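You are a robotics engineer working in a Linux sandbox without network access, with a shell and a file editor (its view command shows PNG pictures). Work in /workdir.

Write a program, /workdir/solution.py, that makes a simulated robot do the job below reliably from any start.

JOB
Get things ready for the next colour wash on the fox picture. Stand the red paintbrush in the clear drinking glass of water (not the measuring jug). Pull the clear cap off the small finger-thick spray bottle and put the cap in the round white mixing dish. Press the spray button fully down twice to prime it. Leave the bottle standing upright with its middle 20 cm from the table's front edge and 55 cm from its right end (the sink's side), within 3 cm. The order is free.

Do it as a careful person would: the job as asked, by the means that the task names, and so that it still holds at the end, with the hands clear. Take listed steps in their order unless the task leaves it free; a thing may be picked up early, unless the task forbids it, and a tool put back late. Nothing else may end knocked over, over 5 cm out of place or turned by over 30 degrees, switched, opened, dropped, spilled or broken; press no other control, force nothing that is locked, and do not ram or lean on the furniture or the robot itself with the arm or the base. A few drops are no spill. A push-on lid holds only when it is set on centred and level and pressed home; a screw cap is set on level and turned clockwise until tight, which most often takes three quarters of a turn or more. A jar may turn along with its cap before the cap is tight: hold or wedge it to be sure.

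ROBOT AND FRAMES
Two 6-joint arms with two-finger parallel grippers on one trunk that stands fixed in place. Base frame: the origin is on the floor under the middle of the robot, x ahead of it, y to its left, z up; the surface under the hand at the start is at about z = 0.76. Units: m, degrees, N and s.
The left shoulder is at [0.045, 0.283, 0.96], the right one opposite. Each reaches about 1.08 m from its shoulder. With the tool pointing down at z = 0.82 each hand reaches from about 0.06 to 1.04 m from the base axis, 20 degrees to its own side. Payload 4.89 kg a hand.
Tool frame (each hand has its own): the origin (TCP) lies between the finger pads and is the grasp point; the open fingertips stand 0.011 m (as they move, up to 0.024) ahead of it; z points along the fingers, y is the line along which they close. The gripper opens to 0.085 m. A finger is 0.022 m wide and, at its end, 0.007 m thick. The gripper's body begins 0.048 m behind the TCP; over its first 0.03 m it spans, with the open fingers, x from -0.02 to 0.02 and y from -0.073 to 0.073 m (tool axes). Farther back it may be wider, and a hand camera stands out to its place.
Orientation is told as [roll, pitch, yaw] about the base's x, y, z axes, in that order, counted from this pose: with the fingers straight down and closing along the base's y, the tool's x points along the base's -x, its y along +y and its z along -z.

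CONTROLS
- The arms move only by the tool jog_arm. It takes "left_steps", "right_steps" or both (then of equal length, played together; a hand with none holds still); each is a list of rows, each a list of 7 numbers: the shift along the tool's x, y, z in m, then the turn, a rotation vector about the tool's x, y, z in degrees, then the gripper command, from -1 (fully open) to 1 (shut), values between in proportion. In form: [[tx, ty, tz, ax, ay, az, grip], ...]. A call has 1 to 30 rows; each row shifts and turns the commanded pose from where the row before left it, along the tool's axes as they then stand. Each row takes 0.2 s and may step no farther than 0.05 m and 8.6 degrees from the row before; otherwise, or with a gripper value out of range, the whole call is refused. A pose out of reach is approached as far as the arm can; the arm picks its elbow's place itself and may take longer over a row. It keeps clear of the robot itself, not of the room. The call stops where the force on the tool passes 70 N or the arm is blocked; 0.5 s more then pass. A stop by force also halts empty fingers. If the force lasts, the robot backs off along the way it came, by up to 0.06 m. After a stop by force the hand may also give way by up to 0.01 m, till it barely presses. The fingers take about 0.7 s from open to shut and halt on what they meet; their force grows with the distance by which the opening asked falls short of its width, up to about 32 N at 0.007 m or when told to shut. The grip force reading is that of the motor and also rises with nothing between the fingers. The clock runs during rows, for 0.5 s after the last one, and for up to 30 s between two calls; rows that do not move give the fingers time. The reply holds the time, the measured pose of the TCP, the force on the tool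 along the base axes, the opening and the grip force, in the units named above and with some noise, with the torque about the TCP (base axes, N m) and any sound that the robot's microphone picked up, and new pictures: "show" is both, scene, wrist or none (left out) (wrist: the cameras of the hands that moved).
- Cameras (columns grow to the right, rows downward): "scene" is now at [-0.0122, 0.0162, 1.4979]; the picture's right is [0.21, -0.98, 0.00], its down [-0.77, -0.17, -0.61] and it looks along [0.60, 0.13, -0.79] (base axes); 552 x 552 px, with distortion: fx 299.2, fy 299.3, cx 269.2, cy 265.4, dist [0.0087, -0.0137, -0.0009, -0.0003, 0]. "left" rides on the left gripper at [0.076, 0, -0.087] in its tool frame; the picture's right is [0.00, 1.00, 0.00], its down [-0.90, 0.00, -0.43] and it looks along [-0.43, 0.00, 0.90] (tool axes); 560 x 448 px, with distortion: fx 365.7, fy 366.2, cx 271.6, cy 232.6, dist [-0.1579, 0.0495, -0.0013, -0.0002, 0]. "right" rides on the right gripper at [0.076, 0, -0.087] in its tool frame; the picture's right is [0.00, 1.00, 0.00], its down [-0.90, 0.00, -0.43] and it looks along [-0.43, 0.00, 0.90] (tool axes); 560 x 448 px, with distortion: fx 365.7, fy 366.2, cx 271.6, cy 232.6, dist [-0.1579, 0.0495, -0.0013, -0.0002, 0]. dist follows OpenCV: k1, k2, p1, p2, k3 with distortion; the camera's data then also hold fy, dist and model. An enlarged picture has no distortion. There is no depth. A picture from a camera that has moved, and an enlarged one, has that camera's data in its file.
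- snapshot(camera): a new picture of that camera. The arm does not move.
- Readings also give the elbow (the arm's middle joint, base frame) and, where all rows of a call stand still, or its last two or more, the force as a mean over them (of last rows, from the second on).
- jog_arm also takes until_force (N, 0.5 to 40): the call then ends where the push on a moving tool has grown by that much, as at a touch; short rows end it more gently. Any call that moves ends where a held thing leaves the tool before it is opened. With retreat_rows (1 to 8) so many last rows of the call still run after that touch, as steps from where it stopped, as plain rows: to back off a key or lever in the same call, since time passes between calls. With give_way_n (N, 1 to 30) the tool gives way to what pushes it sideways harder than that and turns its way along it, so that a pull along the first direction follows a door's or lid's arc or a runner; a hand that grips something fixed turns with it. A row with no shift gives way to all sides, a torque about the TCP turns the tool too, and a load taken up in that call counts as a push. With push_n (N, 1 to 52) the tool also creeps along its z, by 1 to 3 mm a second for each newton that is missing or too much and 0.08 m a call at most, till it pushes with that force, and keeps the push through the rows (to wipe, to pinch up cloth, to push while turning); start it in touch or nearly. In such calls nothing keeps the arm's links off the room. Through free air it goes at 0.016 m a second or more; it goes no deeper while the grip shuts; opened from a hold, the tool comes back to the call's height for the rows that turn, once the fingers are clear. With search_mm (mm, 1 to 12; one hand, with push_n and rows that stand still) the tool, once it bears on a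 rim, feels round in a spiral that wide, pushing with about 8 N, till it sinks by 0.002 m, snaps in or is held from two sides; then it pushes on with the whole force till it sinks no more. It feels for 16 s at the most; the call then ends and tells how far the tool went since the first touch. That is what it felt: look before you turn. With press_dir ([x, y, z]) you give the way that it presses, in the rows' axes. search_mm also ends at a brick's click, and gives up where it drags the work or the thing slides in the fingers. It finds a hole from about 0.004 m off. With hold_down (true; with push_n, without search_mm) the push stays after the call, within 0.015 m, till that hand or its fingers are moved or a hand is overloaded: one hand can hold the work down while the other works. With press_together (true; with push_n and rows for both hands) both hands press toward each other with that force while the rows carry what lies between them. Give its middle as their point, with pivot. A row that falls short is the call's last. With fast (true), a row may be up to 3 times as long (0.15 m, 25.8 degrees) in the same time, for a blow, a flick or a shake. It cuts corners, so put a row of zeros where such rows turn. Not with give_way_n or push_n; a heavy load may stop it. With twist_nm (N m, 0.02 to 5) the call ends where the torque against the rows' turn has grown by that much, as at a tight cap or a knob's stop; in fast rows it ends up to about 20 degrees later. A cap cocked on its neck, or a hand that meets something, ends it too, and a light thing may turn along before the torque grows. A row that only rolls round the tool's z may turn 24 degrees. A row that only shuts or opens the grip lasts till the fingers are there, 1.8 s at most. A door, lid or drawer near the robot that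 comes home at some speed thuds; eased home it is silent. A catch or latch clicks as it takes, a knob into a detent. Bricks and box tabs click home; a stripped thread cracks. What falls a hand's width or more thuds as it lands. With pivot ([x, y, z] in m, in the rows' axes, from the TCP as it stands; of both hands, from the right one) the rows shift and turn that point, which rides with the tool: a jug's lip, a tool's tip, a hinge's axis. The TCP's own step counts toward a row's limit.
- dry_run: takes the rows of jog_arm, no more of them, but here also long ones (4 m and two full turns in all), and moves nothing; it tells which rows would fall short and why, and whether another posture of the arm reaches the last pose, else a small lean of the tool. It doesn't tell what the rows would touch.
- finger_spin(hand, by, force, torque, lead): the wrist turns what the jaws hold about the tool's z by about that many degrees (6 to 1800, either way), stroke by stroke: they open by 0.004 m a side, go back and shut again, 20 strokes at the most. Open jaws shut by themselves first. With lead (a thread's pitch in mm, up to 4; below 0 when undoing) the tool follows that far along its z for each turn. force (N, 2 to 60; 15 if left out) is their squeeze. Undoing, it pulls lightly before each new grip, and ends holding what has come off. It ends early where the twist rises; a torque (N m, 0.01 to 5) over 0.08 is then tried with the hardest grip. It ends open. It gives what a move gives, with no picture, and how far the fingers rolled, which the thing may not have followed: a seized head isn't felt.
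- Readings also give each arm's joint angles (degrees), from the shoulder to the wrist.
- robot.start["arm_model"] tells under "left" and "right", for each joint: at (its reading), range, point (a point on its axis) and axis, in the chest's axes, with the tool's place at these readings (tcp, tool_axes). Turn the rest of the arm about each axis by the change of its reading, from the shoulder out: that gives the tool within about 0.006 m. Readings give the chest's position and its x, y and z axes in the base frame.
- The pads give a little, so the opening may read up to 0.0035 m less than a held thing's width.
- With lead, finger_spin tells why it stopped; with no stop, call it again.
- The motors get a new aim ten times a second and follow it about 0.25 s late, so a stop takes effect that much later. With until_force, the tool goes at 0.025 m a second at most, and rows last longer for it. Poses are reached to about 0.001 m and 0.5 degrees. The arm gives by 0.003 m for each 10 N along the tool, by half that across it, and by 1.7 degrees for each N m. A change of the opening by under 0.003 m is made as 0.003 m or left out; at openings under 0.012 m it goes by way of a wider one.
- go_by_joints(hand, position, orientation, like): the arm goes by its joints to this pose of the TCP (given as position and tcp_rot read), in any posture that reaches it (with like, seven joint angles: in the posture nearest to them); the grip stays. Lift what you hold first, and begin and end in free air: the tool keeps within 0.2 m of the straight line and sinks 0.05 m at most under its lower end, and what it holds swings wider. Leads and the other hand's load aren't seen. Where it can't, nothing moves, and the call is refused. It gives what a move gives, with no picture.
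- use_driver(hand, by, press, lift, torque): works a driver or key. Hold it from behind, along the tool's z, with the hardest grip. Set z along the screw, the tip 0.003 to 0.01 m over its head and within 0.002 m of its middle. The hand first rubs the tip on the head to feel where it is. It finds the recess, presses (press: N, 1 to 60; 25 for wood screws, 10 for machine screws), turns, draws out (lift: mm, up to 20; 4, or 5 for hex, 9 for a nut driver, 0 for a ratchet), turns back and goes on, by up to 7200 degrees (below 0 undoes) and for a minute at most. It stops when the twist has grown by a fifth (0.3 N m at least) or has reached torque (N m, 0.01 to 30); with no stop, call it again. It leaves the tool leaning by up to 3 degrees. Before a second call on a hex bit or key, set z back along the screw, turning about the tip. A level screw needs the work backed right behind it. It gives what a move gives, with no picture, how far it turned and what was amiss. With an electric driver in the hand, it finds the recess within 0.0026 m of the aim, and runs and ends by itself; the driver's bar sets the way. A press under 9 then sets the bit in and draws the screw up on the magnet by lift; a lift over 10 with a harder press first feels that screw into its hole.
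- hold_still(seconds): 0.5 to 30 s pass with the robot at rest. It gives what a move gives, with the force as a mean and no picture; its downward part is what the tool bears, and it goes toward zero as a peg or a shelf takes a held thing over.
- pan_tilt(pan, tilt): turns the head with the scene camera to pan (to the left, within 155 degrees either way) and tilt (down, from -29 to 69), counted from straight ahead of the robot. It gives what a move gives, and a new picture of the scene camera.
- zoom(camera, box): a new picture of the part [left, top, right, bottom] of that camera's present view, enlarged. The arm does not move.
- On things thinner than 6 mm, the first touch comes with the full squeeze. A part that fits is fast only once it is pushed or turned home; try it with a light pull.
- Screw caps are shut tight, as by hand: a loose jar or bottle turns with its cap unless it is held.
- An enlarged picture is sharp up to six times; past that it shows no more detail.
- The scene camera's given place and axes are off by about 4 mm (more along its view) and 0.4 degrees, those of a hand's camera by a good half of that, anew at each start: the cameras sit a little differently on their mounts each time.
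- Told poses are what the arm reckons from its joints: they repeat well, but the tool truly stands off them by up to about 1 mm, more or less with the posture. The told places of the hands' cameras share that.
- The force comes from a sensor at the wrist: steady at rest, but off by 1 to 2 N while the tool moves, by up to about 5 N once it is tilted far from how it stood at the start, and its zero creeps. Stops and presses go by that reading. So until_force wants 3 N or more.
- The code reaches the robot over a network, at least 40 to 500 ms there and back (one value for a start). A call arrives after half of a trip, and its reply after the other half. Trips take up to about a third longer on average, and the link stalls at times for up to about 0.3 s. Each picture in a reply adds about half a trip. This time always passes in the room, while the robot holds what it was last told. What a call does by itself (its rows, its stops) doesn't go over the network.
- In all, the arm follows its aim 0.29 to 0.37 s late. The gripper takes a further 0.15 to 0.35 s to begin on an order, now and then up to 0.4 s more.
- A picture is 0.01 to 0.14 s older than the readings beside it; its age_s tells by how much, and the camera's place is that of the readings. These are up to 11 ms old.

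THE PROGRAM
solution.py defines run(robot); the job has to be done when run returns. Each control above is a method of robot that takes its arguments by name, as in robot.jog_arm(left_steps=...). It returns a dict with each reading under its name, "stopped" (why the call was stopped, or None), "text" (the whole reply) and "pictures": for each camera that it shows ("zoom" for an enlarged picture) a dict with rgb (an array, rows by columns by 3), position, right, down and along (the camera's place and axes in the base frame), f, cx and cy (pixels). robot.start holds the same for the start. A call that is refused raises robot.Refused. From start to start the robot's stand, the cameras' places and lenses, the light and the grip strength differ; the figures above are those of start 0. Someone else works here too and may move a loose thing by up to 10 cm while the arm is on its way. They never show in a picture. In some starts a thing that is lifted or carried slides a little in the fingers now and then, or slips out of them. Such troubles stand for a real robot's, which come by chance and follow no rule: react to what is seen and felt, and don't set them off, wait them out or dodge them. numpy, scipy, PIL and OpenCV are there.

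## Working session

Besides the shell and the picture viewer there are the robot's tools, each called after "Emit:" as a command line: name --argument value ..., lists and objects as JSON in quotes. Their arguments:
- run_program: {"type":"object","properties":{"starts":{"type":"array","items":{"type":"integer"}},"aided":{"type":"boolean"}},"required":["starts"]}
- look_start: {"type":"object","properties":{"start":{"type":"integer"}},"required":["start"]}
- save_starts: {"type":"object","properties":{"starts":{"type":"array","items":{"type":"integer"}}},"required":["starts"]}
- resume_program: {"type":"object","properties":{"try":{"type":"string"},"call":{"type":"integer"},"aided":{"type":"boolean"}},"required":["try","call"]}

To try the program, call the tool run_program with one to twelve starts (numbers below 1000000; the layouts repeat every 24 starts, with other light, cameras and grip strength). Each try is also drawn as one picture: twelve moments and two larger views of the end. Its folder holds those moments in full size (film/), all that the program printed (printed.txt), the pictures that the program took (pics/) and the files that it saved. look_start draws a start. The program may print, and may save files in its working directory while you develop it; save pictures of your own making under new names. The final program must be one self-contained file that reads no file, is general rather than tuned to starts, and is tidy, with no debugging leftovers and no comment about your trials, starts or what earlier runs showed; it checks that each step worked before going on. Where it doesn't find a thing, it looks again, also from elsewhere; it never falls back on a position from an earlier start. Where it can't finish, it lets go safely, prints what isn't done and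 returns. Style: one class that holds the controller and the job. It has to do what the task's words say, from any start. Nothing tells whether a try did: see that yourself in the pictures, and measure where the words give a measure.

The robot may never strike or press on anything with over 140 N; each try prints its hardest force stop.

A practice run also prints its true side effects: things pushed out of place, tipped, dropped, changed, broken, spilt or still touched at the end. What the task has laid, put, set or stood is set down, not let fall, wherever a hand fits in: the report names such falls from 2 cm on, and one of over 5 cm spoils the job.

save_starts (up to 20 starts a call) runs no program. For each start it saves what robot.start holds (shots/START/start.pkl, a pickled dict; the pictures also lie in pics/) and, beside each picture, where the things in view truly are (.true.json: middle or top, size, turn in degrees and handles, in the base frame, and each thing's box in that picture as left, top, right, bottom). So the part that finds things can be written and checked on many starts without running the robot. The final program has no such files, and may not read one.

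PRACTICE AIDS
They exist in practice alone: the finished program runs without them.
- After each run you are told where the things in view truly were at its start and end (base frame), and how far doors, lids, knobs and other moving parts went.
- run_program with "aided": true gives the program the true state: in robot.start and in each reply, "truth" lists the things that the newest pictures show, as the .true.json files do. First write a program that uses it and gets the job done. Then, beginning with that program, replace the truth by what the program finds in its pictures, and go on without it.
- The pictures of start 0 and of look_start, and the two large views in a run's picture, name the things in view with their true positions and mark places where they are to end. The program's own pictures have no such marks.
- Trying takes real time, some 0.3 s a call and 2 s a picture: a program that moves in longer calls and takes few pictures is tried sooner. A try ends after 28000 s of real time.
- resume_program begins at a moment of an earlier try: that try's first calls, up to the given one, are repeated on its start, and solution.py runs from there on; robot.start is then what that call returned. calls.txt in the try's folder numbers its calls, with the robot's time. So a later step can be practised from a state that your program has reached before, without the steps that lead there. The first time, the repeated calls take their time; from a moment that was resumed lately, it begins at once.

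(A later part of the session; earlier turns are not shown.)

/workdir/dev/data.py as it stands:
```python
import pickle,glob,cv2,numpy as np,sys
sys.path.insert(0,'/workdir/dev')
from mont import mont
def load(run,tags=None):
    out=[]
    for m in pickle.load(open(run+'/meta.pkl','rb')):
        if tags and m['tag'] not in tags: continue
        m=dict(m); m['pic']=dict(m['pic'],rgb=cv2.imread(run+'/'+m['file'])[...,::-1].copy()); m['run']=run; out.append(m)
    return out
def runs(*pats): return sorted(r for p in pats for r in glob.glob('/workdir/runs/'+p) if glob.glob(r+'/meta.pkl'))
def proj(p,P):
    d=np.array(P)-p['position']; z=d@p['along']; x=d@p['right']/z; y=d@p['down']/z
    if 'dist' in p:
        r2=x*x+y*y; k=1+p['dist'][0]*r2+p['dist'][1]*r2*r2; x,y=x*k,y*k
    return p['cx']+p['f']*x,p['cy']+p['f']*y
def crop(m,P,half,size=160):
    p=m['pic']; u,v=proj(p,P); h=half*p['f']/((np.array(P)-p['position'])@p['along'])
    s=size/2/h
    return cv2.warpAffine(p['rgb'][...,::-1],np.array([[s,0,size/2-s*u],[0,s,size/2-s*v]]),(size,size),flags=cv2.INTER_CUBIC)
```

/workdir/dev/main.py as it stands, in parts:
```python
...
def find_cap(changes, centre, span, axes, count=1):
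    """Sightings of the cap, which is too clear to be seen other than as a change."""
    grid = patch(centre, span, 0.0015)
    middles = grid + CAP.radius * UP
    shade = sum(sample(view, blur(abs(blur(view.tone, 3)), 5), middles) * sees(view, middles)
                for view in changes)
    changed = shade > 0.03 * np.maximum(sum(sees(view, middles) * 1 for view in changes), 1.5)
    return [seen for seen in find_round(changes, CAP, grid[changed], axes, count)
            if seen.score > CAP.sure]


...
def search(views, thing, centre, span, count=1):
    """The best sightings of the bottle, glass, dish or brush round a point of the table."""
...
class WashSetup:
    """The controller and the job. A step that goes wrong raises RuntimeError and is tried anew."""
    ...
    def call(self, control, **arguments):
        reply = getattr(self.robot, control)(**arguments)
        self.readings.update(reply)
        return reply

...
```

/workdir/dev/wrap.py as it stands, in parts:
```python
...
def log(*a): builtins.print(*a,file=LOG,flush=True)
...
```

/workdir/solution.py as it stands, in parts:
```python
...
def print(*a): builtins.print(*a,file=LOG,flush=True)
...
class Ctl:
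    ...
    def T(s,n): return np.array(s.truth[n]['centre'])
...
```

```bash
                if open_end_down(bare, view, middle):
                    return
                self.lower("right", grasped)
                self.release("right", 0.04)
            self.quarter_turn(CAP, spot, standing)
        raise RuntimeError("the cap could not be stood upright")

    def peek(self, spot):
        """An enlarged view of the gap between the right hand's fingers, just over the spot."""
        self.travel("right", at_height(spot, HOVER / 2), UPRIGHT)
        picture = self.call("snapshot", camera="right")["pictures"]["right"]
        return self.enlarge("right", picture["cx"], picture["cy"] + 0.2 * picture["f"],
                            0.25 * picture["f"])

    # ------------------------------------------------------------------------------ the bottle

    def bottle_placed(self):
        if self.goal is None:
            self.find_goal()
            self.scan()
        self.bottle = self.locate(BOTTLE)
        return self.bottle.standing and norm(self.bottle.place - self.goal) < 0.012

    def bottle_attitude(self, place, glass):
        """An attitude in which the right hand reaches the bottle and keeps clear of the glass."""
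        for pitch in (0, -20):
            for yaw in (90, 60, 120, 30, 150, 0, -30):
                axes = tool_axes(pitch, yaw)
                wrist = at_height(place, HOVER) - WRIST_TO_TCP * axes[:, 2]
                knuckles = place + np.linspace(-0.04, 0.04, 5)[:, None] * axes[:, 1]
                clear = glass is None or norm(knuckles - glass).min() > GLASS.radius + 0.025
                if clear and norm(wrist - SHOULDERS["right"]) < WRIST_REACH:
                    return pitch, yaw
        raise RuntimeError("the hand has no room to take the bottle")

    def move_bottle(self):
        place = self.bottle.place
        if not self.bottle.standing:
            spot, _ = self.free_spot(place)
            if not self.fetch(BOTTLE, self.bottle, spot):
                raise RuntimeError("the bottle could not be picked up")
            self.quarter_turn(BOTTLE, spot, False)
            return
        glass = next((seen.place for seen in search(self.bottle.views, GLASS, place, 0.16)
                      if seen.score > GLASS.sure), None)
        pitch, yaw = self.bottle_attitude(place, glass)
        view = self.look("right", at_height(place, HOVER), (pitch, yaw))
        place = self.confirm(view, BOTTLE, place, 0.008).place
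        self.jaws("right", 0.05)
        grip = at_height(place, 0.048) - 0.012 * tool_axes(pitch, yaw)[:, 2]
        self.move("right", at_height(grip, HOVER))
        if self.feel("right", grip, force=4) or not self.grasp("right", BOTTLE):
            raise RuntimeError("the bottle was missed")
        way = np.linspace(place, self.goal, 30)
        blocked = glass is not None and norm(way - glass).min() < min(
            0.11, norm(place - glass) - 0.01)
        target = at_height(self.goal, 0.048) - 0.012 * tool_axes(pitch, 90)[:, 2]
        self.carry("right", target, (pitch, 90), GLASS.length + 0.01 if blocked else 0.025)
        self.places[BOTTLE.name] = self.goal
        self.release("right")

    def hold_bottle(self):
        """Hold the bottle low with the left hand; the right hand ends over it."""
        if not self.achieve(self.bottle_placed, self.move_bottle):
            raise RuntimeError("the bottle does not stand at its place")
        view = self.look("right", at_height(self.bottle.place, HOVER))
        place = self.confirm(view, BOTTLE, self.bottle.place, 0.008).place
        if norm(place - self.goal) < 0.006:
            place = self.goal  # the fingers set it down more exactly than the camera sees it
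        attitude = (-45, -90)
        forward = tool_axes(*attitude)[:, 2]
        grip = at_height(place, 0.029) - 0.008 * forward
        self.jaws("right", 0.05)
        self.jaws("left", 0.06)
        self.move("left", grip - 0.2 * forward, attitude)
        self.move("left", grip, step=0.02)
        self.jaws("left", 0)
        if abs(self.width("left") - 2 * BOTTLE.radius) > 0.003:
            raise RuntimeError("the left hand missed the bottle")
        self.places[BOTTLE.name] = place

    # ------------------------------------------------------------------------------ the cap

    def pull_cap(self):
        dish = self.locate(DISH)
        self.dish_views = dish.views
        self.path_views = [self.look_down("right", place, CLOSE_VIEW + 0.02)[0]
                           for place in np.linspace(dish.place, self.goal, 5)]
        self.hold_bottle()
        bottle = self.places[BOTTLE.name]
        grip = at_height(bottle, CAP.seat + FINGERTIP + 0.003)
        self.move("right", at_height(bottle, HOVER))
        if self.feel("right", grip, force=4) or not self.grasp("right", CAP):
            raise RuntimeError("the cap was missed")
        if self.pulls:
            self.jaws("right", 0)
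        self.pulls += 1
        self.held["right"] = None
        reply = self.jog("right", grip + 0.036 * UP, step=0.002, pressing=True)
        if not self.grips("left"):
            self.held["right"] = BOTTLE if self.grips("right") else None
            raise RuntimeError("the bottle came up with its cap")
        self.cap_on = not (self.grips("right") or "pop" in str(reply.get("heard")))
        self.places[CAP.name] = bottle
        if not self.grips("right") or reply["stopped"]:
            raise RuntimeError("the fingers slid off the cap")
        aside = bottle + 0.07 * unit(dish.place - bottle)
        self.held["right"] = CAP
        self.rest["right"] = (at_height(aside, FINGERTIP + 0.003), self.aim["right"][1])
        self.move("right", at_height(aside, self.position("right")[2] - TABLE), step=0.02)

    def move_cap(self):
        self.cap_set_down = False
        if self.cap_on:
            self.pull_cap()
        else:
            self.recover_cap()
        height = self.rest["right"][0][2] - TABLE
        self.move("right", at_height(self.position("right"), height + 0.033), step=0.02)
        for _ in range(TRIES):
            dish = self.places[DISH.name]
            station = at_height(dish + 0.025 * LEFT, height + 0.033)
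            self.move("right", station, UPRIGHT, step=0.02)
            found = search([self.look("right", station)], DISH, dish, 0.005)
            if found and found[0].score > 0.65 * DISH.sure:
                break
            self.dish_views = self.locate(DISH).views
        else:
            raise RuntimeError("the dish keeps moving")
        self.carry("right", at_height(dish, height + DISH.floor), UPRIGHT, 0.02)
        self.places[CAP.name], self.cap_set_down = dish, True
        self.release("right")

    def cap_in_dish(self):
        if not self.cap_set_down:
            return False
        changes = self.changes(self.dish_views)
        upright, lying = (
            max([seen.score for seen in find_cap(changes, self.places[CAP.name], 0.035, axes)],
                default=0) for axes in ([UP], [heading(angle) for angle in range(0, 180, 10)]))
        return upright > 0.7 * lying

    # ------------------------------------------------------------------------------ the pump

    def primed(self):
        return self.presses >= 2

    def prime(self):
        if self.cap_on:
            raise RuntimeError("the cap still covers the button")
        if not self.grips("left"):
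            self.hold_bottle()
        bottle, touch = self.places[BOTTLE.name], BOTTLE.length + FINGERTIP
        self.travel("right", at_height(bottle, HOVER), UPRIGHT)
        self.jaws("right", 0)
        self.move("right", at_height(bottle, touch + 0.008), step=0.02)
        while not self.primed():
            down = self.press(bottle, touch)
            self.presses += down
            self.move("right", at_height(bottle, touch + 0.008), step=0.005)
            if not down:
                raise RuntimeError("the button did not go fully down")
        self.travel("right", at_height(bottle, CLOSE_VIEW), UPRIGHT)
        self.release("left", 0.12)

    def press(self, bottle, touch):
        """One stroke on the button. Returns whether it clicked or came to a hard stop."""
        sunk = []
        for overtravel in (0.022, 0.028):  # the arm gives, so this sets the force
            reply = self.jog("right", at_height(bottle, touch - overtravel), step=0.002,
                             pressing=True)
            if "click" in str(reply.get("heard")):
                return True
            sunk.append(TABLE + touch - self.measured("right")[0][2])
        return 0.004 < sunk[1] < 0.009 and sunk[1] - sunk[0] < 0.0005

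    # ------------------------------------------------------------------------------ the brush

    def brush_in_glass(self):
        self.glass = self.locate(GLASS)
        return handle_on_rim(self.glass.views, self.glass.place)

    def pick_brush(self):
        """Take the brush a little behind its middle, its bristles along the tool's -x."""
        seen = self.locate(BRUSH)
        grip = seen.place - 0.018 * seen.axis
        attitude = (0, self.reachable_yaw("left", grip, azimuth(seen.axis)))
        view = self.look("left", at_height(grip, HOVER), attitude)
        seen = self.confirm(view, BRUSH, seen.place, 0.015, 0.9)
        if not self.pick("left", BRUSH, seen.place - 0.018 * seen.axis, azimuth(seen.axis)):
            raise RuntimeError("the brush was missed")

    def move_brush(self):
        self.pick_brush()
        glass, (pitch, yaw) = self.glass.place, (72, 105)
        tip = np.array([-0.132, 0, 0.02])  # in the tool's axes
        over = np.array([0, 0.008, GLASS.length + 0.03])

        def station():
            return glass + over - tool_axes(pitch, yaw) @ tip

        here = self.position("left")
        self.move("left", here + 0.05 * UP, step=0.01)
        self.move("left", at_height(np.minimum(here, glass - 0.2 * AHEAD), 0.28), (pitch, yaw))
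        for _ in range(TRIES):
            self.move("left", station(), (pitch, yaw))
            position, axes = self.position("left"), tool_axes(pitch, yaw)
            view = self.scene_view(glass + GLASS.length * UP)
            seen = self.confirm(view, GLASS, glass, 0.125, 0.9)
            if norm(seen.place - glass) > 0.02:
                glass = self.places[GLASS.name] = seen.place
                continue
            for handle in find_handle(view, position, 0.08, -axes[:, 0], axes[:, 2],
                                      position + 0.012 * axes[:, 2]):
                end = handle.place + (BRUSH.length - BRUSH.handle / 2) * handle.axis
                end = axes.T @ (end - position - (seen.place - glass)[1] * LEFT)
                if handle.score > 0.7 and norm(end - tip) > 0.012:
                    slid = np.degrees(np.arcsin(handle.axis @ axes[:, 2]))
                    tip, pitch = end * [1, 0, 1], np.clip(72 - slid, 30, 85)
                    self.move("left", station(), (pitch, yaw))
            break
        else:
            raise RuntimeError("the glass keeps moving")
        self.lower("left", station() - (over[2] - GLASS.floor) * UP)
        self.places[BRUSH.name] = glass
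        self.release("left")

    # ------------------------------------------------------------------------------ the job

    def achieve(self, done, act):
        """Act until the check holds, starting afresh with empty hands after any trouble."""
        for tries_left in range(TRIES, -1, -1):
            try:
                if done():
                    return True
                if tries_left:
                    act()
            except (RuntimeError, self.robot.Refused) as trouble:
                print(f"Trouble: {trouble}.")
                self.clear_hands()
        return False

    def run(self):
        results = {}
        for task, done, act in (
                ("standing the bottle at its place", self.bottle_placed, self.move_bottle),
                ("putting the cap in the dish", self.cap_in_dish, self.move_cap),
                ("priming the pump", self.primed, self.prime),
                ("standing the brush in the glass", self.brush_in_glass, self.move_brush),
                ("standing the bottle at its place", self.bottle_placed, self.move_bottle)):
            results[task] = self.achieve(done, act)
        self.clear_hands()
        undone = [task for task, worked in results.items() if not worked]
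        print("Not done: " + "; ".join(undone) + "." if undone else "The job is done.")


def run(robot):
    WashSetup(robot).run()
E
cat > dev/wrap.py <<'E'


# ======================= development harness =======================
import pickle, time, builtins
LOG=open('log.txt','w'); META=[]; TRUTH={}
def log(*a): builtins.print(*a,file=LOG,flush=True)
def print(*a): builtins.print(*a); log('PRINT',*a)
class Proxy:
    def __init__(s,robot): s.r=robot; s.start=robot.start; s.Refused=robot.Refused; s.n=0; s.job=None; s.hook=None; s.note(robot.start)
    def note(s,r):
        for t in r.get('truth') or []: TRUTH[t['name']]=t
    def __getattr__(s,name):
        def f(**kw):
            import sys
            stack=[]; fr=sys._getframe(2)
            while fr and fr.f_code.co_name!='run': stack.append(fr.f_code.co_name); fr=fr.f_back
            where='<'.join(x for x in stack if x not in('jog','achieve','<genexpr>'))
            if s.hook: s.hook(s,name,kw,where)
            r=getattr(s.r,name)(**kw); s.n+=1; s.note(r)
            if name=='jog_arm':
                h='left' if 'left_steps' in kw else 'right'
                log(s.n,'t%.0f'%r['t'],h[0],len(kw[h+'_steps']),r[h+'_position'],r[h+'_tcp_rot'],'F',r[h+'_force'],'w',r[h+'_width'],r.get('heard') or '',(r['stopped'] or '')[:50],where)
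            for c,p in (r.get('pictures') or {}).items():
                fn='d%03d.jpg'%len(META); fn=fn[:-3]+'png'; cv2.imwrite(fn,p['rgb'][...,::-1])
                rd={**s.job.readings,**r}
                META.append(dict(tag=where,cam=kw.get('camera','scene'),zoom=c=='zoom',file=fn,pic={k:v for k,v in p.items() if k!='rgb'},truth=dict(TRUTH),width={h:rd[h+'_width'] for h in('left','right')},poses={h:(rd[h+'_position'],rd[h+'_tcp_rot']) for h in('left','right')}))
                pickle.dump(META,open('meta.pkl','wb')); log(s.n,'PIC',len(META)-1,c,where)
            return r
        return f
def spy(name):
    f=globals()[name]
    def g(*a,**k):
        t=time.process_time(); r=f(*a,**k)
        thing=next((x.name for x in a if hasattr(x,'sure')),'')
        log('   SEE',name,thing,[(round(float(x.score),2),x.place.round(4).tolist(),x.axis.round(2).tolist()) for x in r] if isinstance(r,list) else r,'%.1fs'%(time.process_time()-t))
        return r
    globals()[name]=g
for _n in('find_round','find_handle','handle_on_rim','open_end_down','table_corner'): spy(_n)
HOOK=None
def run(robot):
    p=Proxy(robot); p.job=WashSetup(p); p.hook=HOOK; p.job.run()
E
cat > tmp/t13.py <<'E'
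import sys,time; sys.path.insert(0,'dev')
from data import load,runs,mont
from main import *
V=lambda m:make_view(m['pic'],None if m['cam']=='scene' else m['width'][m['cam']])
what=sys.argv[1]
if what=='scene':
  for r in runs('011_*')[::2]:
    ms=load(r); Vs=[V(m) for m in ms[3:9]]; line=r[-2:]
    c=table_corner([V(m) for m in ms[:2]],at_height((0.42,-0.58),0)); line+=' %s %.1f'%(c[0].round(3)[:2],c[1])
    for th,n in((BOTTLE,'small spray bottle'),(GLASS,'water glass'),(DISH,'mixing dish'),(BRUSH,'red paintbrush')):
        t=time.time(); T=np.array(ms[8]['truth'][n]['centre'])
        f=[s for v,c in zip(Vs,[(x,y) for x in(0.72,0.45) for y in(-0.42,-0.1,0.22)]) for s in search([v],th,c,0.21,3)]
        g=[s.score for s in f if norm((s.place-T)[:2])<0.04]; b=[s.score for s in f if norm((s.place-T)[:2])>=0.04]
        line+=' | %.2f (%.2f) %.0fs'%(max(g,default=0),max(b,default=0),time.time()-t)
    print(line,flush=True)
if what=='cap':
  axes=[UP]+[heading(a) for a in range(0,180,10)]
  for tag in('nowhand','endhand'):
   for r in runs('012_*'):
    A=load(r,('refhand',)); B=load(r,(tag,)); t=B[-1]['truth']['spray bottle cap']; C=np.array(t['centre']); t0=time.time()
    ch=[difference(V(a),V(b)) for a,b in zip(A,B)]; CAP.sure=0
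    f=find_cap(ch,at_height(C,0)+[-0.05,0.05,0],0.3,axes,3)
    sh=[round(float(sample(v,blur(abs(blur(v.tone,3)),5),C[None,None])[0,0]),3) for v in ch if sees(v,C)]
    print(r[-2:],t['tilt'],t['yaw']%180,sh,[('%.2f'%s.score,((s.place-C)[:2]*1000).round().tolist(),'up' if s.standing else round(azimuth(s.axis))) for s in f],round(time.time()-t0))
E
python3 tmp/t13.py scene & python3 tmp/t13.py cap > tmp/o.txt; wait; cat tmp/o.txt
```

```text
10 90 58.0 [0.151, 0.165, 0.152] [('0.35', [-236.0, 327.0], 'up'), ('0.28', [7.0, 3.0], 60), ('0.25', [-259.0, 337.0], 'up')] 2
11 180 96.0 [0.139, 0.134] [('0.43', [2.0, 0.0], 'up'), ('0.36', [-113.0, 187.0], 90), ('0.19', [-111.0, 209.0], 90)] 3
12 90 78.0 [0.096, 0.095] [('0.36', [-114.0, 189.0], 100), ('0.34', [-0.0, 2.0], 70), ('0.20', [-314.0, 54.0], 10)] 3
13 90 125.0 [0.145, 0.132] [('0.41', [2.0, 2.0], 120), ('0.34', [-121.0, 166.0], 'up'), ('0.23', [-122.0, 191.0], 90)] 3
18 90 26.0 [0.188, 0.157, 0.135] [('0.38', [-1.0, -4.0], 120), ('0.32', [-219.0, 316.0], 'up'), ('0.21', [-215.0, 342.0], 90)] 2
19 180 101.0 [0.063, 0.07] [('0.36', [1.0, -0.0], 'up'), ('0.23', [-20.0, -2.0], 10), ('0.22', [22.0, 3.0], 170)] 2
10 90 60.0 [0.13, 0.092] [('0.25', [9.0, 5.0], 80), ('0.17', [26.0, -90.0], 0), ('0.14', [-16.0, 82.0], 20)] 2
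11 180 90.0 [0.168, 0.108] [('0.44', [6.0, 2.0], 'up'), ('0.15', [-15.0, -2.0], 0), ('0.14', [24.0, 7.0], 'up')] 2
12 90 90.0 [0.087, 0.097] [('0.31', [1.0, 3.0], 90), ('0.29', [-336.0, 349.0], 'up'), ('0.17', [-98.0, -151.0], 'up')] 2
13 90 123.0 [0.112, 0.08] [('0.30', [4.0, 3.0], 120), ('0.22', [-41.0, 88.0], 'up'), ('0.17', [-34.0, 70.0], 10)] 3
18 90 0.0 [0.085, 0.097] [('0.43', [2.0, -1.0], 90), ('0.25', [-336.0, 316.0], 'up'), ('0.25', [-18.0, -3.0], 90)] 2
19 180 90.0 [0.197, 0.106] [('0.29', [-17.0, 64.0], 10), ('0.29', [-74.0, -24.0], 'up'), ('0.27', [17.0, 23.0], 10)] 5Traceback (most recent call last):
  File "/workdir/tmp/t13.py", line 11, in <module>
    t=time.time(); T=np.array(ms[8]['truth'][n]['centre'])
                              ~~~~~~~~~~~~~~^^^
KeyError: 'mixing dish'
```

```bash
cd /workdir; sed -i 's/changed = shade > 0.03 \*/changed = shade > 0.04 */' dev/main.py; sed -i "s/ms\[8\]\['truth'\]\[n\]/ms[12]['truth'][n]/" tmp/t13.py; python3 tmp/t13.py scene; cat dev/main.py dev/wrap.py > solution.py
```

```text
10 [ 0.224 -0.599] 0.0 | 0.67 (0.48) 3s | 0.87 (0.44) 3s | 0.99 (0.70) 2s | 0.94 (0.61) 7s
12 [ 0.222 -0.599] -0.2 | 0.68 (0.53) 3s | 0.84 (0.44) 2s | 0.99 (0.64) 2s | 0.95 (0.65) 6s
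14 [ 0.223 -0.6  ] 0.0 | 0.66 (0.52) 3s | 0.86 (0.41) 3s | 1.00 (0.71) 2s | 0.94 (0.61) 6s
16 [ 0.226 -0.598] -0.2 | 0.62 (0.51) 3s | 0.81 (0.42) 2s | 0.99 (0.67) 2s | 0.95 (0.61) 5s
18 [ 0.222 -0.604] -0.4 | 0.67 (0.50) 3s | 0.76 (0.45) 2s | 1.00 (0.71) 2s | 0.95 (0.62) 6s
20 [ 0.219 -0.599] -0.2 | 0.68 (0.51) 3s | 0.72 (0.42) 3s | 0.99 (0.72) 2s | 0.94 (0.56) 5s
```

Emit:
run_program --starts '[0]' --aided true

```text
start 0: the program ran to its end; ended at 247 s after 142 calls; force stops 0; side effects: none; picture: runs/016_start0/film.png
truly, at the start (base frame, m): red paintbrush middle [0.563, 0.133, 0.764], turned -57.0 degrees; water glass middle [0.79, 0.061, 0.817], turned -90.0 degrees; small spray bottle middle [0.772, -0.032, 0.798], turned -90.0 degrees; spray button middle [0.772, -0.032, 0.841], slid to -0.0 (shut 0.0, open 0.005); table front top [0.345, 0.15, 0.76], turned -90.0 degrees; blank card middle [0.585, -0.15, 0.76], turned -93.0 degrees; red paint pan middle [0.715, -0.218, 0.766], turned -10.0 degrees; yellow paint pan middle [0.715, -0.18, 0.766], turned -50.0 degrees; mixing dish middle [0.75, -0.32, 0.769], turned -90.0 degrees; orange paint pan middle [0.715, -0.142, 0.766], turned -90.0 degrees; paint tin middle [0.735, -0.18, 0.766], turned -90.0 degrees; green paint pan middle [0.755, -0.218, 0.766], turned 110.0 degrees; paper ball middle [0.53, -0.48, 0.775], turned -70.0 degrees; blue paint pan middle [0.755, -0.18, 0.766], turned 70.0 degrees; brown paint pan middle [0.755, -0.142, 0.766], turned 30.0 degrees; spray bottle cap middle [0.772, -0.032, 0.837], turned -90.0 degrees
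truly, at the end (base frame, m): red paintbrush middle [0.798, 0.038, 0.856], turned 23.0 degrees; water glass middle [0.79, 0.061, 0.817], turned -90.0 degrees; small spray bottle middle [0.42, -0.002, 0.798], turned -90.0 degrees; spray button middle [0.42, -0.002, 0.841], slid to -0.0 (shut 0.0, open 0.005); table front top [0.345, 0.15, 0.76], turned -90.0 degrees; sponge middle [0.7, -0.735, 0.926]; pencil middle [0.49, 0.48, 0.764], turned -87.0 degrees; paper ball middle [0.53, -0.48, 0.775], turned -70.0 degrees; pencil sketch card middle [0.59, 0.528, 0.76], turned -86.0 degrees; scarlet pen cap middle [0.646, 0.437, 0.764], turned -157.0 degrees; clear ruler middle [0.612, 0.355, 0.761], turned -60.0 degrees; dark red pen cap middle [0.635, 0.362, 0.764], turned -146.0 degrees; fan rotor middle [0.748, 0.655, 0.875], turned to 0.0 degrees (shut 0.0, open 360.0); salmon pen cap middle [0.677, 0.393, 0.764], turned -145.0 degrees; scarlet felt pen middle [0.674, 0.372, 0.764], turned -157.0 degrees
truly, parts that move: spray button slides from 0 (shut) to 5 (open) mm: -0 at the start, -0 to -0 on the way, -0 at the end; fan rotor turns from 0 (shut) to 360 (open) degrees: 0 at the start, 0 to 0 on the way, 0 at the end
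The job is done.
```

View /workdir/runs/016_start0/film.png

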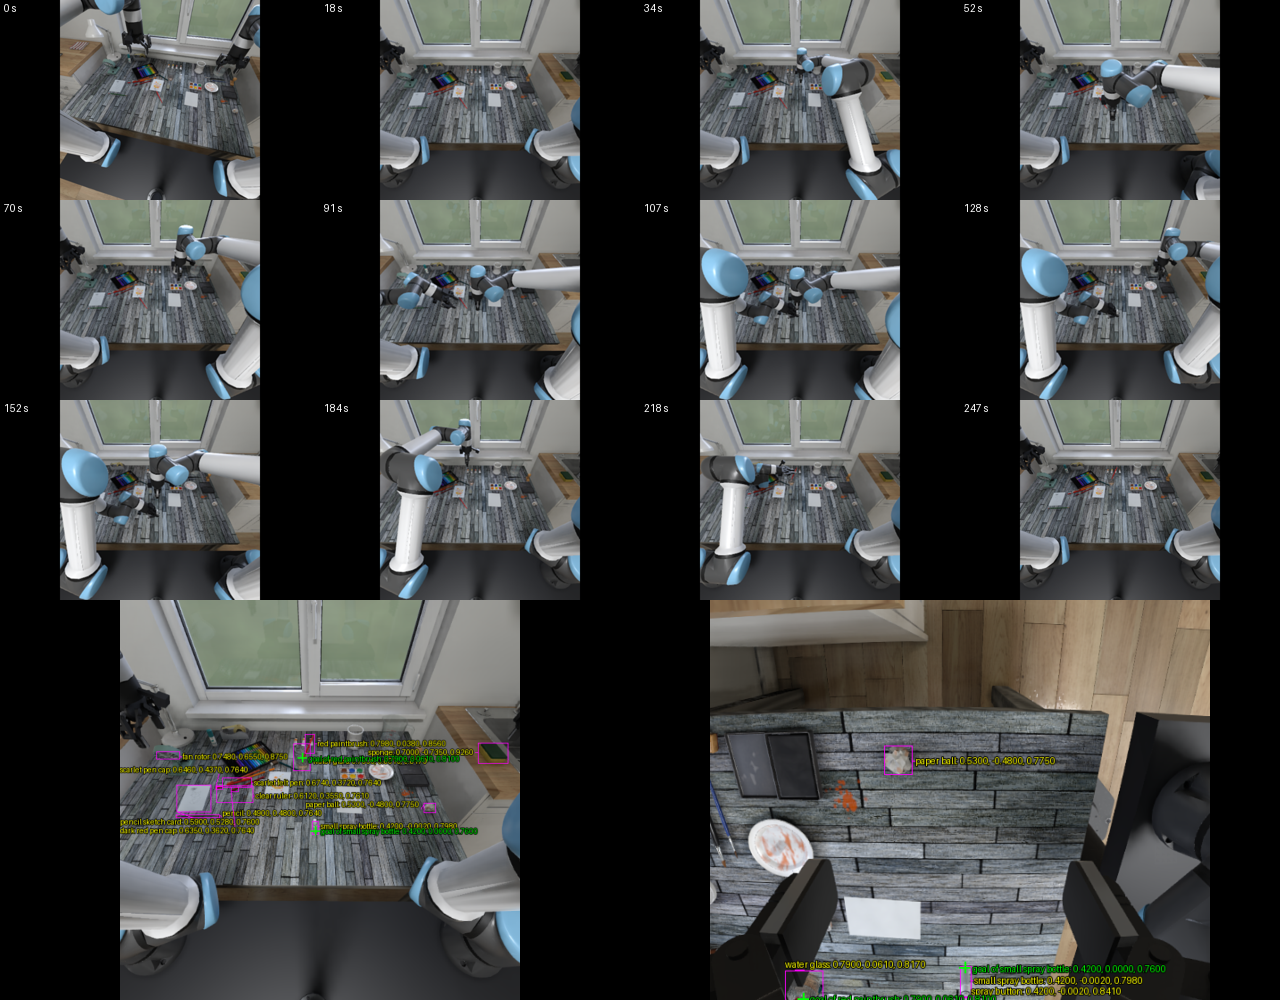

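```bash
cd /workdir; grep -v PIC runs/016_start0/log.txt | grep -E "SEE|press|feel|jaws<grasp|PRINT|pop|click" | cut -c1-190
```

```text
   SEE table_corner  (array([ 0.21661996, -0.54858964,  0.76      ]), np.float64(-0.5999999999999979)) 0.5s
   SEE find_round spray bottle [(0.3, [0.831, -0.5075, 0.76], [0.0, 0.0, 1.0])] 0.5s
   SEE find_round spray bottle [(0.7, [0.7615, -0.0295, 0.76], [0.0, 0.0, 1.0])] 0.5s
   SEE find_round spray bottle [(0.33, [0.8405, 0.2175, 0.76], [0.0, 0.0, 1.0])] 0.5s
   SEE find_round spray bottle [(0.22, [0.4335, -0.252, 0.76], [0.0, 0.0, 1.0])] 0.5s
   SEE find_round spray bottle [(0.4, [0.2975, 0.0025, 0.76], [0.0, 0.0, 1.0])] 0.5s
   SEE find_round spray bottle [(0.31, [0.5325, 0.1145, 0.76], [0.0, 0.0, 1.0])] 0.5s
   SEE find_round spray bottle [(0.73, [0.7725, -0.0345, 0.76], [0.0, 0.0, 1.0])] 0.4s
   SEE find_round water glass [(0.59, [0.792, 0.06, 0.76], [0.0, 0.0, 1.0])] 0.5s
   SEE find_round spray bottle [(0.83, [0.773, -0.032, 0.76], [0.0, 0.0, 1.0])] 0.0s
23 t33 r 16 [0.7724, -0.0322, 0.82] [-0.1, 0.0, 90.1] F [0.3, 0.0, 0.3] w 0.0499   feel<move_bottle
24 t34 r 1 [0.7724, -0.0322, 0.82] [-0.1, 0.0, 90.1] F [0.4, -0.1, 0.3] w 0.0197   jaws<grasp<move_bottle
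27 t42 r 10 [0.422, -0.0016, 0.8201] [0.2, -0.1, 90.1] F [0.0, -0.2, 1.6] w 0.0197  stopped in row 8 (right hand): the force on the to feel<lower<carry<move_bottle
   SEE find_round spray bottle [(0.61, [0.4224, -0.0037, 0.76], [0.0, 0.0, 1.0])] 0.5s
   SEE find_round mixing dish [(0.98, [0.736, -0.314, 0.76], [0.0, 0.0, 1.0])] 0.5s
   SEE find_round mixing dish [(0.61, [0.7545, -0.301, 0.76], [0.0, 0.0, 1.0])] 0.4s
   SEE find_round mixing dish [(0.59, [0.584, 0.369, 0.76], [0.0, 0.0, 1.0])] 0.4s
   SEE find_round mixing dish [(0.58, [0.566, -0.428, 0.76], [0.0, 0.0, 1.0])] 0.4s
   SEE find_round mixing dish [(0.52, [0.6065, -0.283, 0.76], [0.0, 0.0, 1.0])] 0.4s
   SEE find_round mixing dish [(0.61, [0.54, 0.415, 0.76], [0.0, 0.0, 1.0])] 0.4s
   SEE find_round mixing dish [(1.0, [0.7505, -0.323, 0.76], [0.0, 0.0, 1.0])] 0.3s
   SEE find_round spray bottle [(0.58, [0.4229, -0.0037, 0.76], [0.0, 0.0, 1.0])] 0.4s
   SEE find_round spray bottle [(0.68, [0.4229, -0.0017, 0.76], [0.0, 0.0, 1.0])] 0.0s
70 t100 r 10 [0.4225, 0.0008, 0.8519] [-0.2, -0.1, 90.1] F [0.3, -0.2, 0.5] w 0.0496   feel<pull_cap<move_cap
71 t102 r 1 [0.4214, 0.0007, 0.852] [0.1, -0.1, 90.1] F [-3.1, -0.4, 0.5] w 0.0191   jaws<grasp<pull_cap<move_cap
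72 t107 r 19 [0.423, 0.0006, 0.8886] [-0.1, -0.1, 90.1] F [0.3, 0.1, -0.2] w 0.0191 pop  pull_cap<move_cap
   SEE find_round mixing dish [(0.87, [0.751, -0.321, 0.76], [0.0, 0.0, 1.0])] 0.0s
80 t120 r 10 [0.75, -0.3227, 0.7923] [-0.4, 0.2, 90.1] F [0.4, 0.0, 1.2] w 0.0191  stopped in row 9 (right hand): the force on the to feel<lower<carry<move_cap
   SEE find_round cap [(0.37, [0.752, -0.326, 0.76], [0.0, 0.0, 1.0])] 0.0s
   SEE find_round cap [(0.22, [0.7475, -0.326, 0.76], [0.98, 0.17, 0.0])] 0.2s
92 t142 r 16 [0.4235, -0.0007, 0.8647] [0.0, -0.2, 90.1] F [-6.3, -5.7, 34.2] w 0.0 click  press<prime
94 t149 r 16 [0.4234, -0.0007, 0.8647] [-0.1, -0.2, 90.0] F [-4.7, -6.0, 36.5] w 0.0 click  press<prime
   SEE find_round water glass [(0.44, [0.6195, -0.2675, 0.76], [0.0, 0.0, 1.0])] 0.4s
   SEE find_round water glass [(0.9, [0.778, 0.061, 0.76], [0.0, 0.0, 1.0])] 0.4s
   SEE find_round water glass [(0.91, [0.778, 0.061, 0.76], [0.0, 0.0, 1.0])] 0.4s
   SEE find_round water glass [(0.48, [0.6195, -0.2735, 0.76], [0.0, 0.0, 1.0])] 0.3s
   SEE find_round water glass [(0.41, [0.6195, -0.2675, 0.76], [0.0, 0.0, 1.0])] 0.4s
   SEE find_round water glass [(0.36, [0.627, 0.3015, 0.76], [0.0, 0.0, 1.0])] 0.4s
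   SEE find_round water glass [(0.9, [0.789, 0.06, 0.76], [0.0, 0.0, 1.0])] 0.4s
   SEE handle_on_rim  False 0.2s
   SEE find_handle  [(0.25, [0.615, -0.437, 0.764], [-0.32, 0.95, 0.0])] 0.5s
   SEE find_handle  [(0.55, [0.51, 0.105, 0.764], [-0.86, -0.51, -0.0])] 0.6s
   SEE find_handle  [(0.97, [0.535, 0.122, 0.764], [0.84, 0.54, 0.0])] 3.5s
   SEE find_handle  [(0.25, [0.614, -0.437, 0.764], [-0.33, 0.95, 0.0])] 0.3s
   SEE find_handle  [(0.17, [0.48, 0.086, 0.764], [0.86, 0.51, 0.0])] 0.2s
   SEE find_handle  [(0.95, [0.537, 0.123, 0.764], [0.84, 0.54, 0.0])] 1.0s
   SEE find_handle  [(0.94, [0.544, 0.122, 0.764], [0.83, 0.55, 0.0])] 0.5s
   SEE find_handle  [(0.95, [0.543, 0.12, 0.764], [0.84, 0.54, 0.0])] 0.4s
   SEE find_handle  [(0.94, [0.545, 0.123, 0.764], [0.83, 0.55, 0.0])] 0.2s
118 t199 l 12 [0.5291, 0.1118, 0.784] [-0.1, -0.1, 33.0] F [-0.4, 0.7, 1.8] w 0.0296  stopped in row 12 (left hand): the force on the to feel<pick<pick_brush<move_brush
120 t202 l 1 [0.5289, 0.1115, 0.7853] [-0.1, -0.1, 33.3] F [-0.4, 0.4, 0.6] w 0.0067   jaws<grasp<pick<pick_brush<move_brush
   SEE find_round water glass [(0.89, [0.7775, 0.061, 0.76], [0.0, 0.0, 1.0])] 0.2s
   SEE find_handle  [(0.98, [0.7975, 0.0364, 1.0048], [-0.08, 0.31, -0.95])] 0.4s
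125 t217 l 30 [0.7945, 0.0496, 0.9036] [0.7, 72.3, 105.9] F [-1.0, 1.1, -1.5] w 0.0067  stopped in row 29 (left hand): the force on the to feel<lower<move_brush
   SEE find_round water glass [(0.82, [0.789, 0.06, 0.76], [0.0, 0.0, 1.0])] 0.4s
   SEE handle_on_rim  True 0.2s
   SEE find_round spray bottle [(0.68, [0.4219, -0.0032, 0.76], [0.0, 0.0, 1.0])] 0.5s
PRINT The job is done.
```

```bash
cd /workdir; ls runs/016_start0 | grep -v '^d0' ; ls runs/016_start0/film; grep -h "button" runs/011_start1[0-3]/printed.txt; grep -h -i "press" runs/011_start10/log.txt | cut -c1-160; sed -n '88,97p' runs/016_start0/calls.txt | cut -c1-200; grep -rl "on the way" runs | head -3
cat >> solution.py <<'E'
_press=WashSetup.press
def press(self,*a):
    r=_press(self,*a); self.call('snapshot',camera='right'); print('button',TRUTH['spray button']); return r
WashSetup.press=press
E
```

```text
calls.txt
film
film.png
log.txt
meta.pkl
pics
printed.txt
solution.py
00_0s.png
01_18s.png
02_34s.png
03_52s.png
04_70s.png
05_91s.png
06_107s.png
07_128s.png
08_152s.png
09_184s.png
10_218s.png
11_247s.png
button 0.005 39.2
button -0.0 60.8
button 0.005 34.2
button 0.005 36.0
r press t 82.2 at [ 0.4184 -0.0496  0.8651] err [-0.6 -0.6 16.1] F [-7.2, -3.1, 39.7] w 0.0 23.5 
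r press t 88.0 at [ 0.4182 -0.0498  0.8651] err [-0.8 -0.8 16.1] F [-5.6, -5.0, 39.2] w 0.0 24.2 
88 130.6 s snapshot
89 134.7 s jog_arm
90 137.1 s jog_arm
91 138.3 s jog_arm
92 142.3 s jog_arm
93 144.6 s jog_arm
94 148.6 s jog_arm
95 150.8 s jog_arm
96 152.4 s jog_arm
97 153.4 s jog_arm
```

Emit:
run_program --starts '[2]' --aided true

```text
start 2: the program ran to its end; ended at 239 s after 145 calls; force stops 0; side effects: none; picture: runs/017_start2/film.png
truly, at the start (base frame, m): red paintbrush middle [0.563, 0.083, 0.764], turned -57.0 degrees; water glass middle [0.79, 0.011, 0.817], turned -90.0 degrees; small spray bottle middle [0.772, -0.082, 0.798], turned -90.0 degrees; spray button middle [0.772, -0.082, 0.841], slid to -0.0 (shut 0.0, open 0.005); table front top [0.345, 0.1, 0.76], turned -90.0 degrees; scarlet felt pen middle [0.674, 0.322, 0.764], turned -157.0 degrees; dark red pen cap middle [0.635, 0.312, 0.764], turned -146.0 degrees; salmon pen cap middle [0.677, 0.343, 0.764], turned -145.0 degrees; dark red felt pen middle [0.674, 0.254, 0.764], turned -146.0 degrees; salmon felt pen middle [0.716, 0.285, 0.764], turned -145.0 degrees; clear ruler middle [0.612, 0.305, 0.761], turned -60.0 degrees; scarlet pen cap middle [0.646, 0.387, 0.764], turned -157.0 degrees; orange felt pen middle [0.732, 0.224, 0.764], turned 28.0 degrees; blank card middle [0.585, -0.2, 0.76], turned -93.0 degrees; plum felt pen middle [0.806, 0.333, 0.766], turned 128.0 degrees; violet felt pen middle [0.813, 0.324, 0.766], turned 128.0 degrees
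truly, at the end (base frame, m): red paintbrush middle [0.795, -0.008, 0.852], turned 14.0 degrees; water glass middle [0.79, 0.011, 0.817], turned -90.0 degrees; small spray bottle middle [0.421, -0.051, 0.798], turned -90.0 degrees; spray button middle [0.421, -0.051, 0.841], slid to -0.0 (shut 0.0, open 0.005); table front top [0.345, 0.1, 0.76], turned -90.0 degrees; paper ball middle [0.53, -0.53, 0.775], turned -70.0 degrees; pencil middle [0.49, 0.43, 0.764], turned -87.0 degrees; pencil sketch card middle [0.59, 0.478, 0.76], turned -86.0 degrees; fan rotor middle [0.748, 0.605, 0.875], turned to 0.0 degrees (shut 0.0, open 360.0); sponge middle [0.7, -0.785, 0.926]; scarlet pen cap middle [0.646, 0.387, 0.764], turned -157.0 degrees; clear ruler middle [0.612, 0.305, 0.761], turned -60.0 degrees; dark red pen cap middle [0.635, 0.312, 0.764], turned -146.0 degrees; salmon pen cap middle [0.677, 0.343, 0.764], turned -145.0 degrees; scarlet felt pen middle [0.674, 0.322, 0.764], turned -157.0 degrees
truly, parts that move: spray button slides from 0 (shut) to 5 (open) mm: -0 at the start, -0 to 5 on the way, -0 at the end; fan rotor turns from 0 (shut) to 360 (open) degrees: 0 at the start, 0 to 0 on the way, 0 at the end
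button {'name': 'spray button', 'centre': [0.422, -0.051, 0.836], 'moves': 'slides', 'axis': [-0.01, 0.0, -1.0], 'now': 0.005, 'shut_open': [0.0, 0.005]}
button {'name': 'spray button', 'centre': [0.421, -0.051, 0.836], 'moves': 'slides', 'axis': [0.0, 0.0, -1.0], 'now': 0.005, 'shut_open': [0.0, 0.005]}
The job is done.
```

```bash
cd /workdir; cat dev/main.py dev/wrap.py > solution.py; cat > dev/summ.py <<'E'
import sys,glob,re,pickle,numpy as np
for r in sorted(glob.glob('/workdir/runs/'+sys.argv[1]+'_*'),key=lambda r:int(r.split('start')[-1])):
    L=open(r+'/log.txt').read().split('\n'); T=pickle.load(open(r+'/meta.pkl','rb'))[-1]['truth']
    def sc(name,lo): return ' '.join(m[1] for l in L if (m:=re.search('SEE '+name+r' +\[\(([\d.]+)',l)) and float(m[1])>lo)
    t=lambda n:'%s t%s'%(T[n]['centre'],T[n]['tilt']) if n in T else '?'
    print(r.split('start')[-1],'cap',t('spray bottle cap'),'bottle',t('small spray bottle'),'brush',t('red paintbrush'),'clicks',sum('click' in l for l in L))
    if len(sys.argv)>2: print('    B',sc('find_round spray bottle',0.42),'| G',sc('find_round water glass',0.5),'| D',sc('find_round mixing dish',0.75),'| C',sc('find_round cap',0),'| H',sc('find_handle',0.7))
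    for l in L:
        if l.startswith('PRINT') and 'job is done' not in l: print('    ',l[6:150])
E
```

```text
(no output)
```

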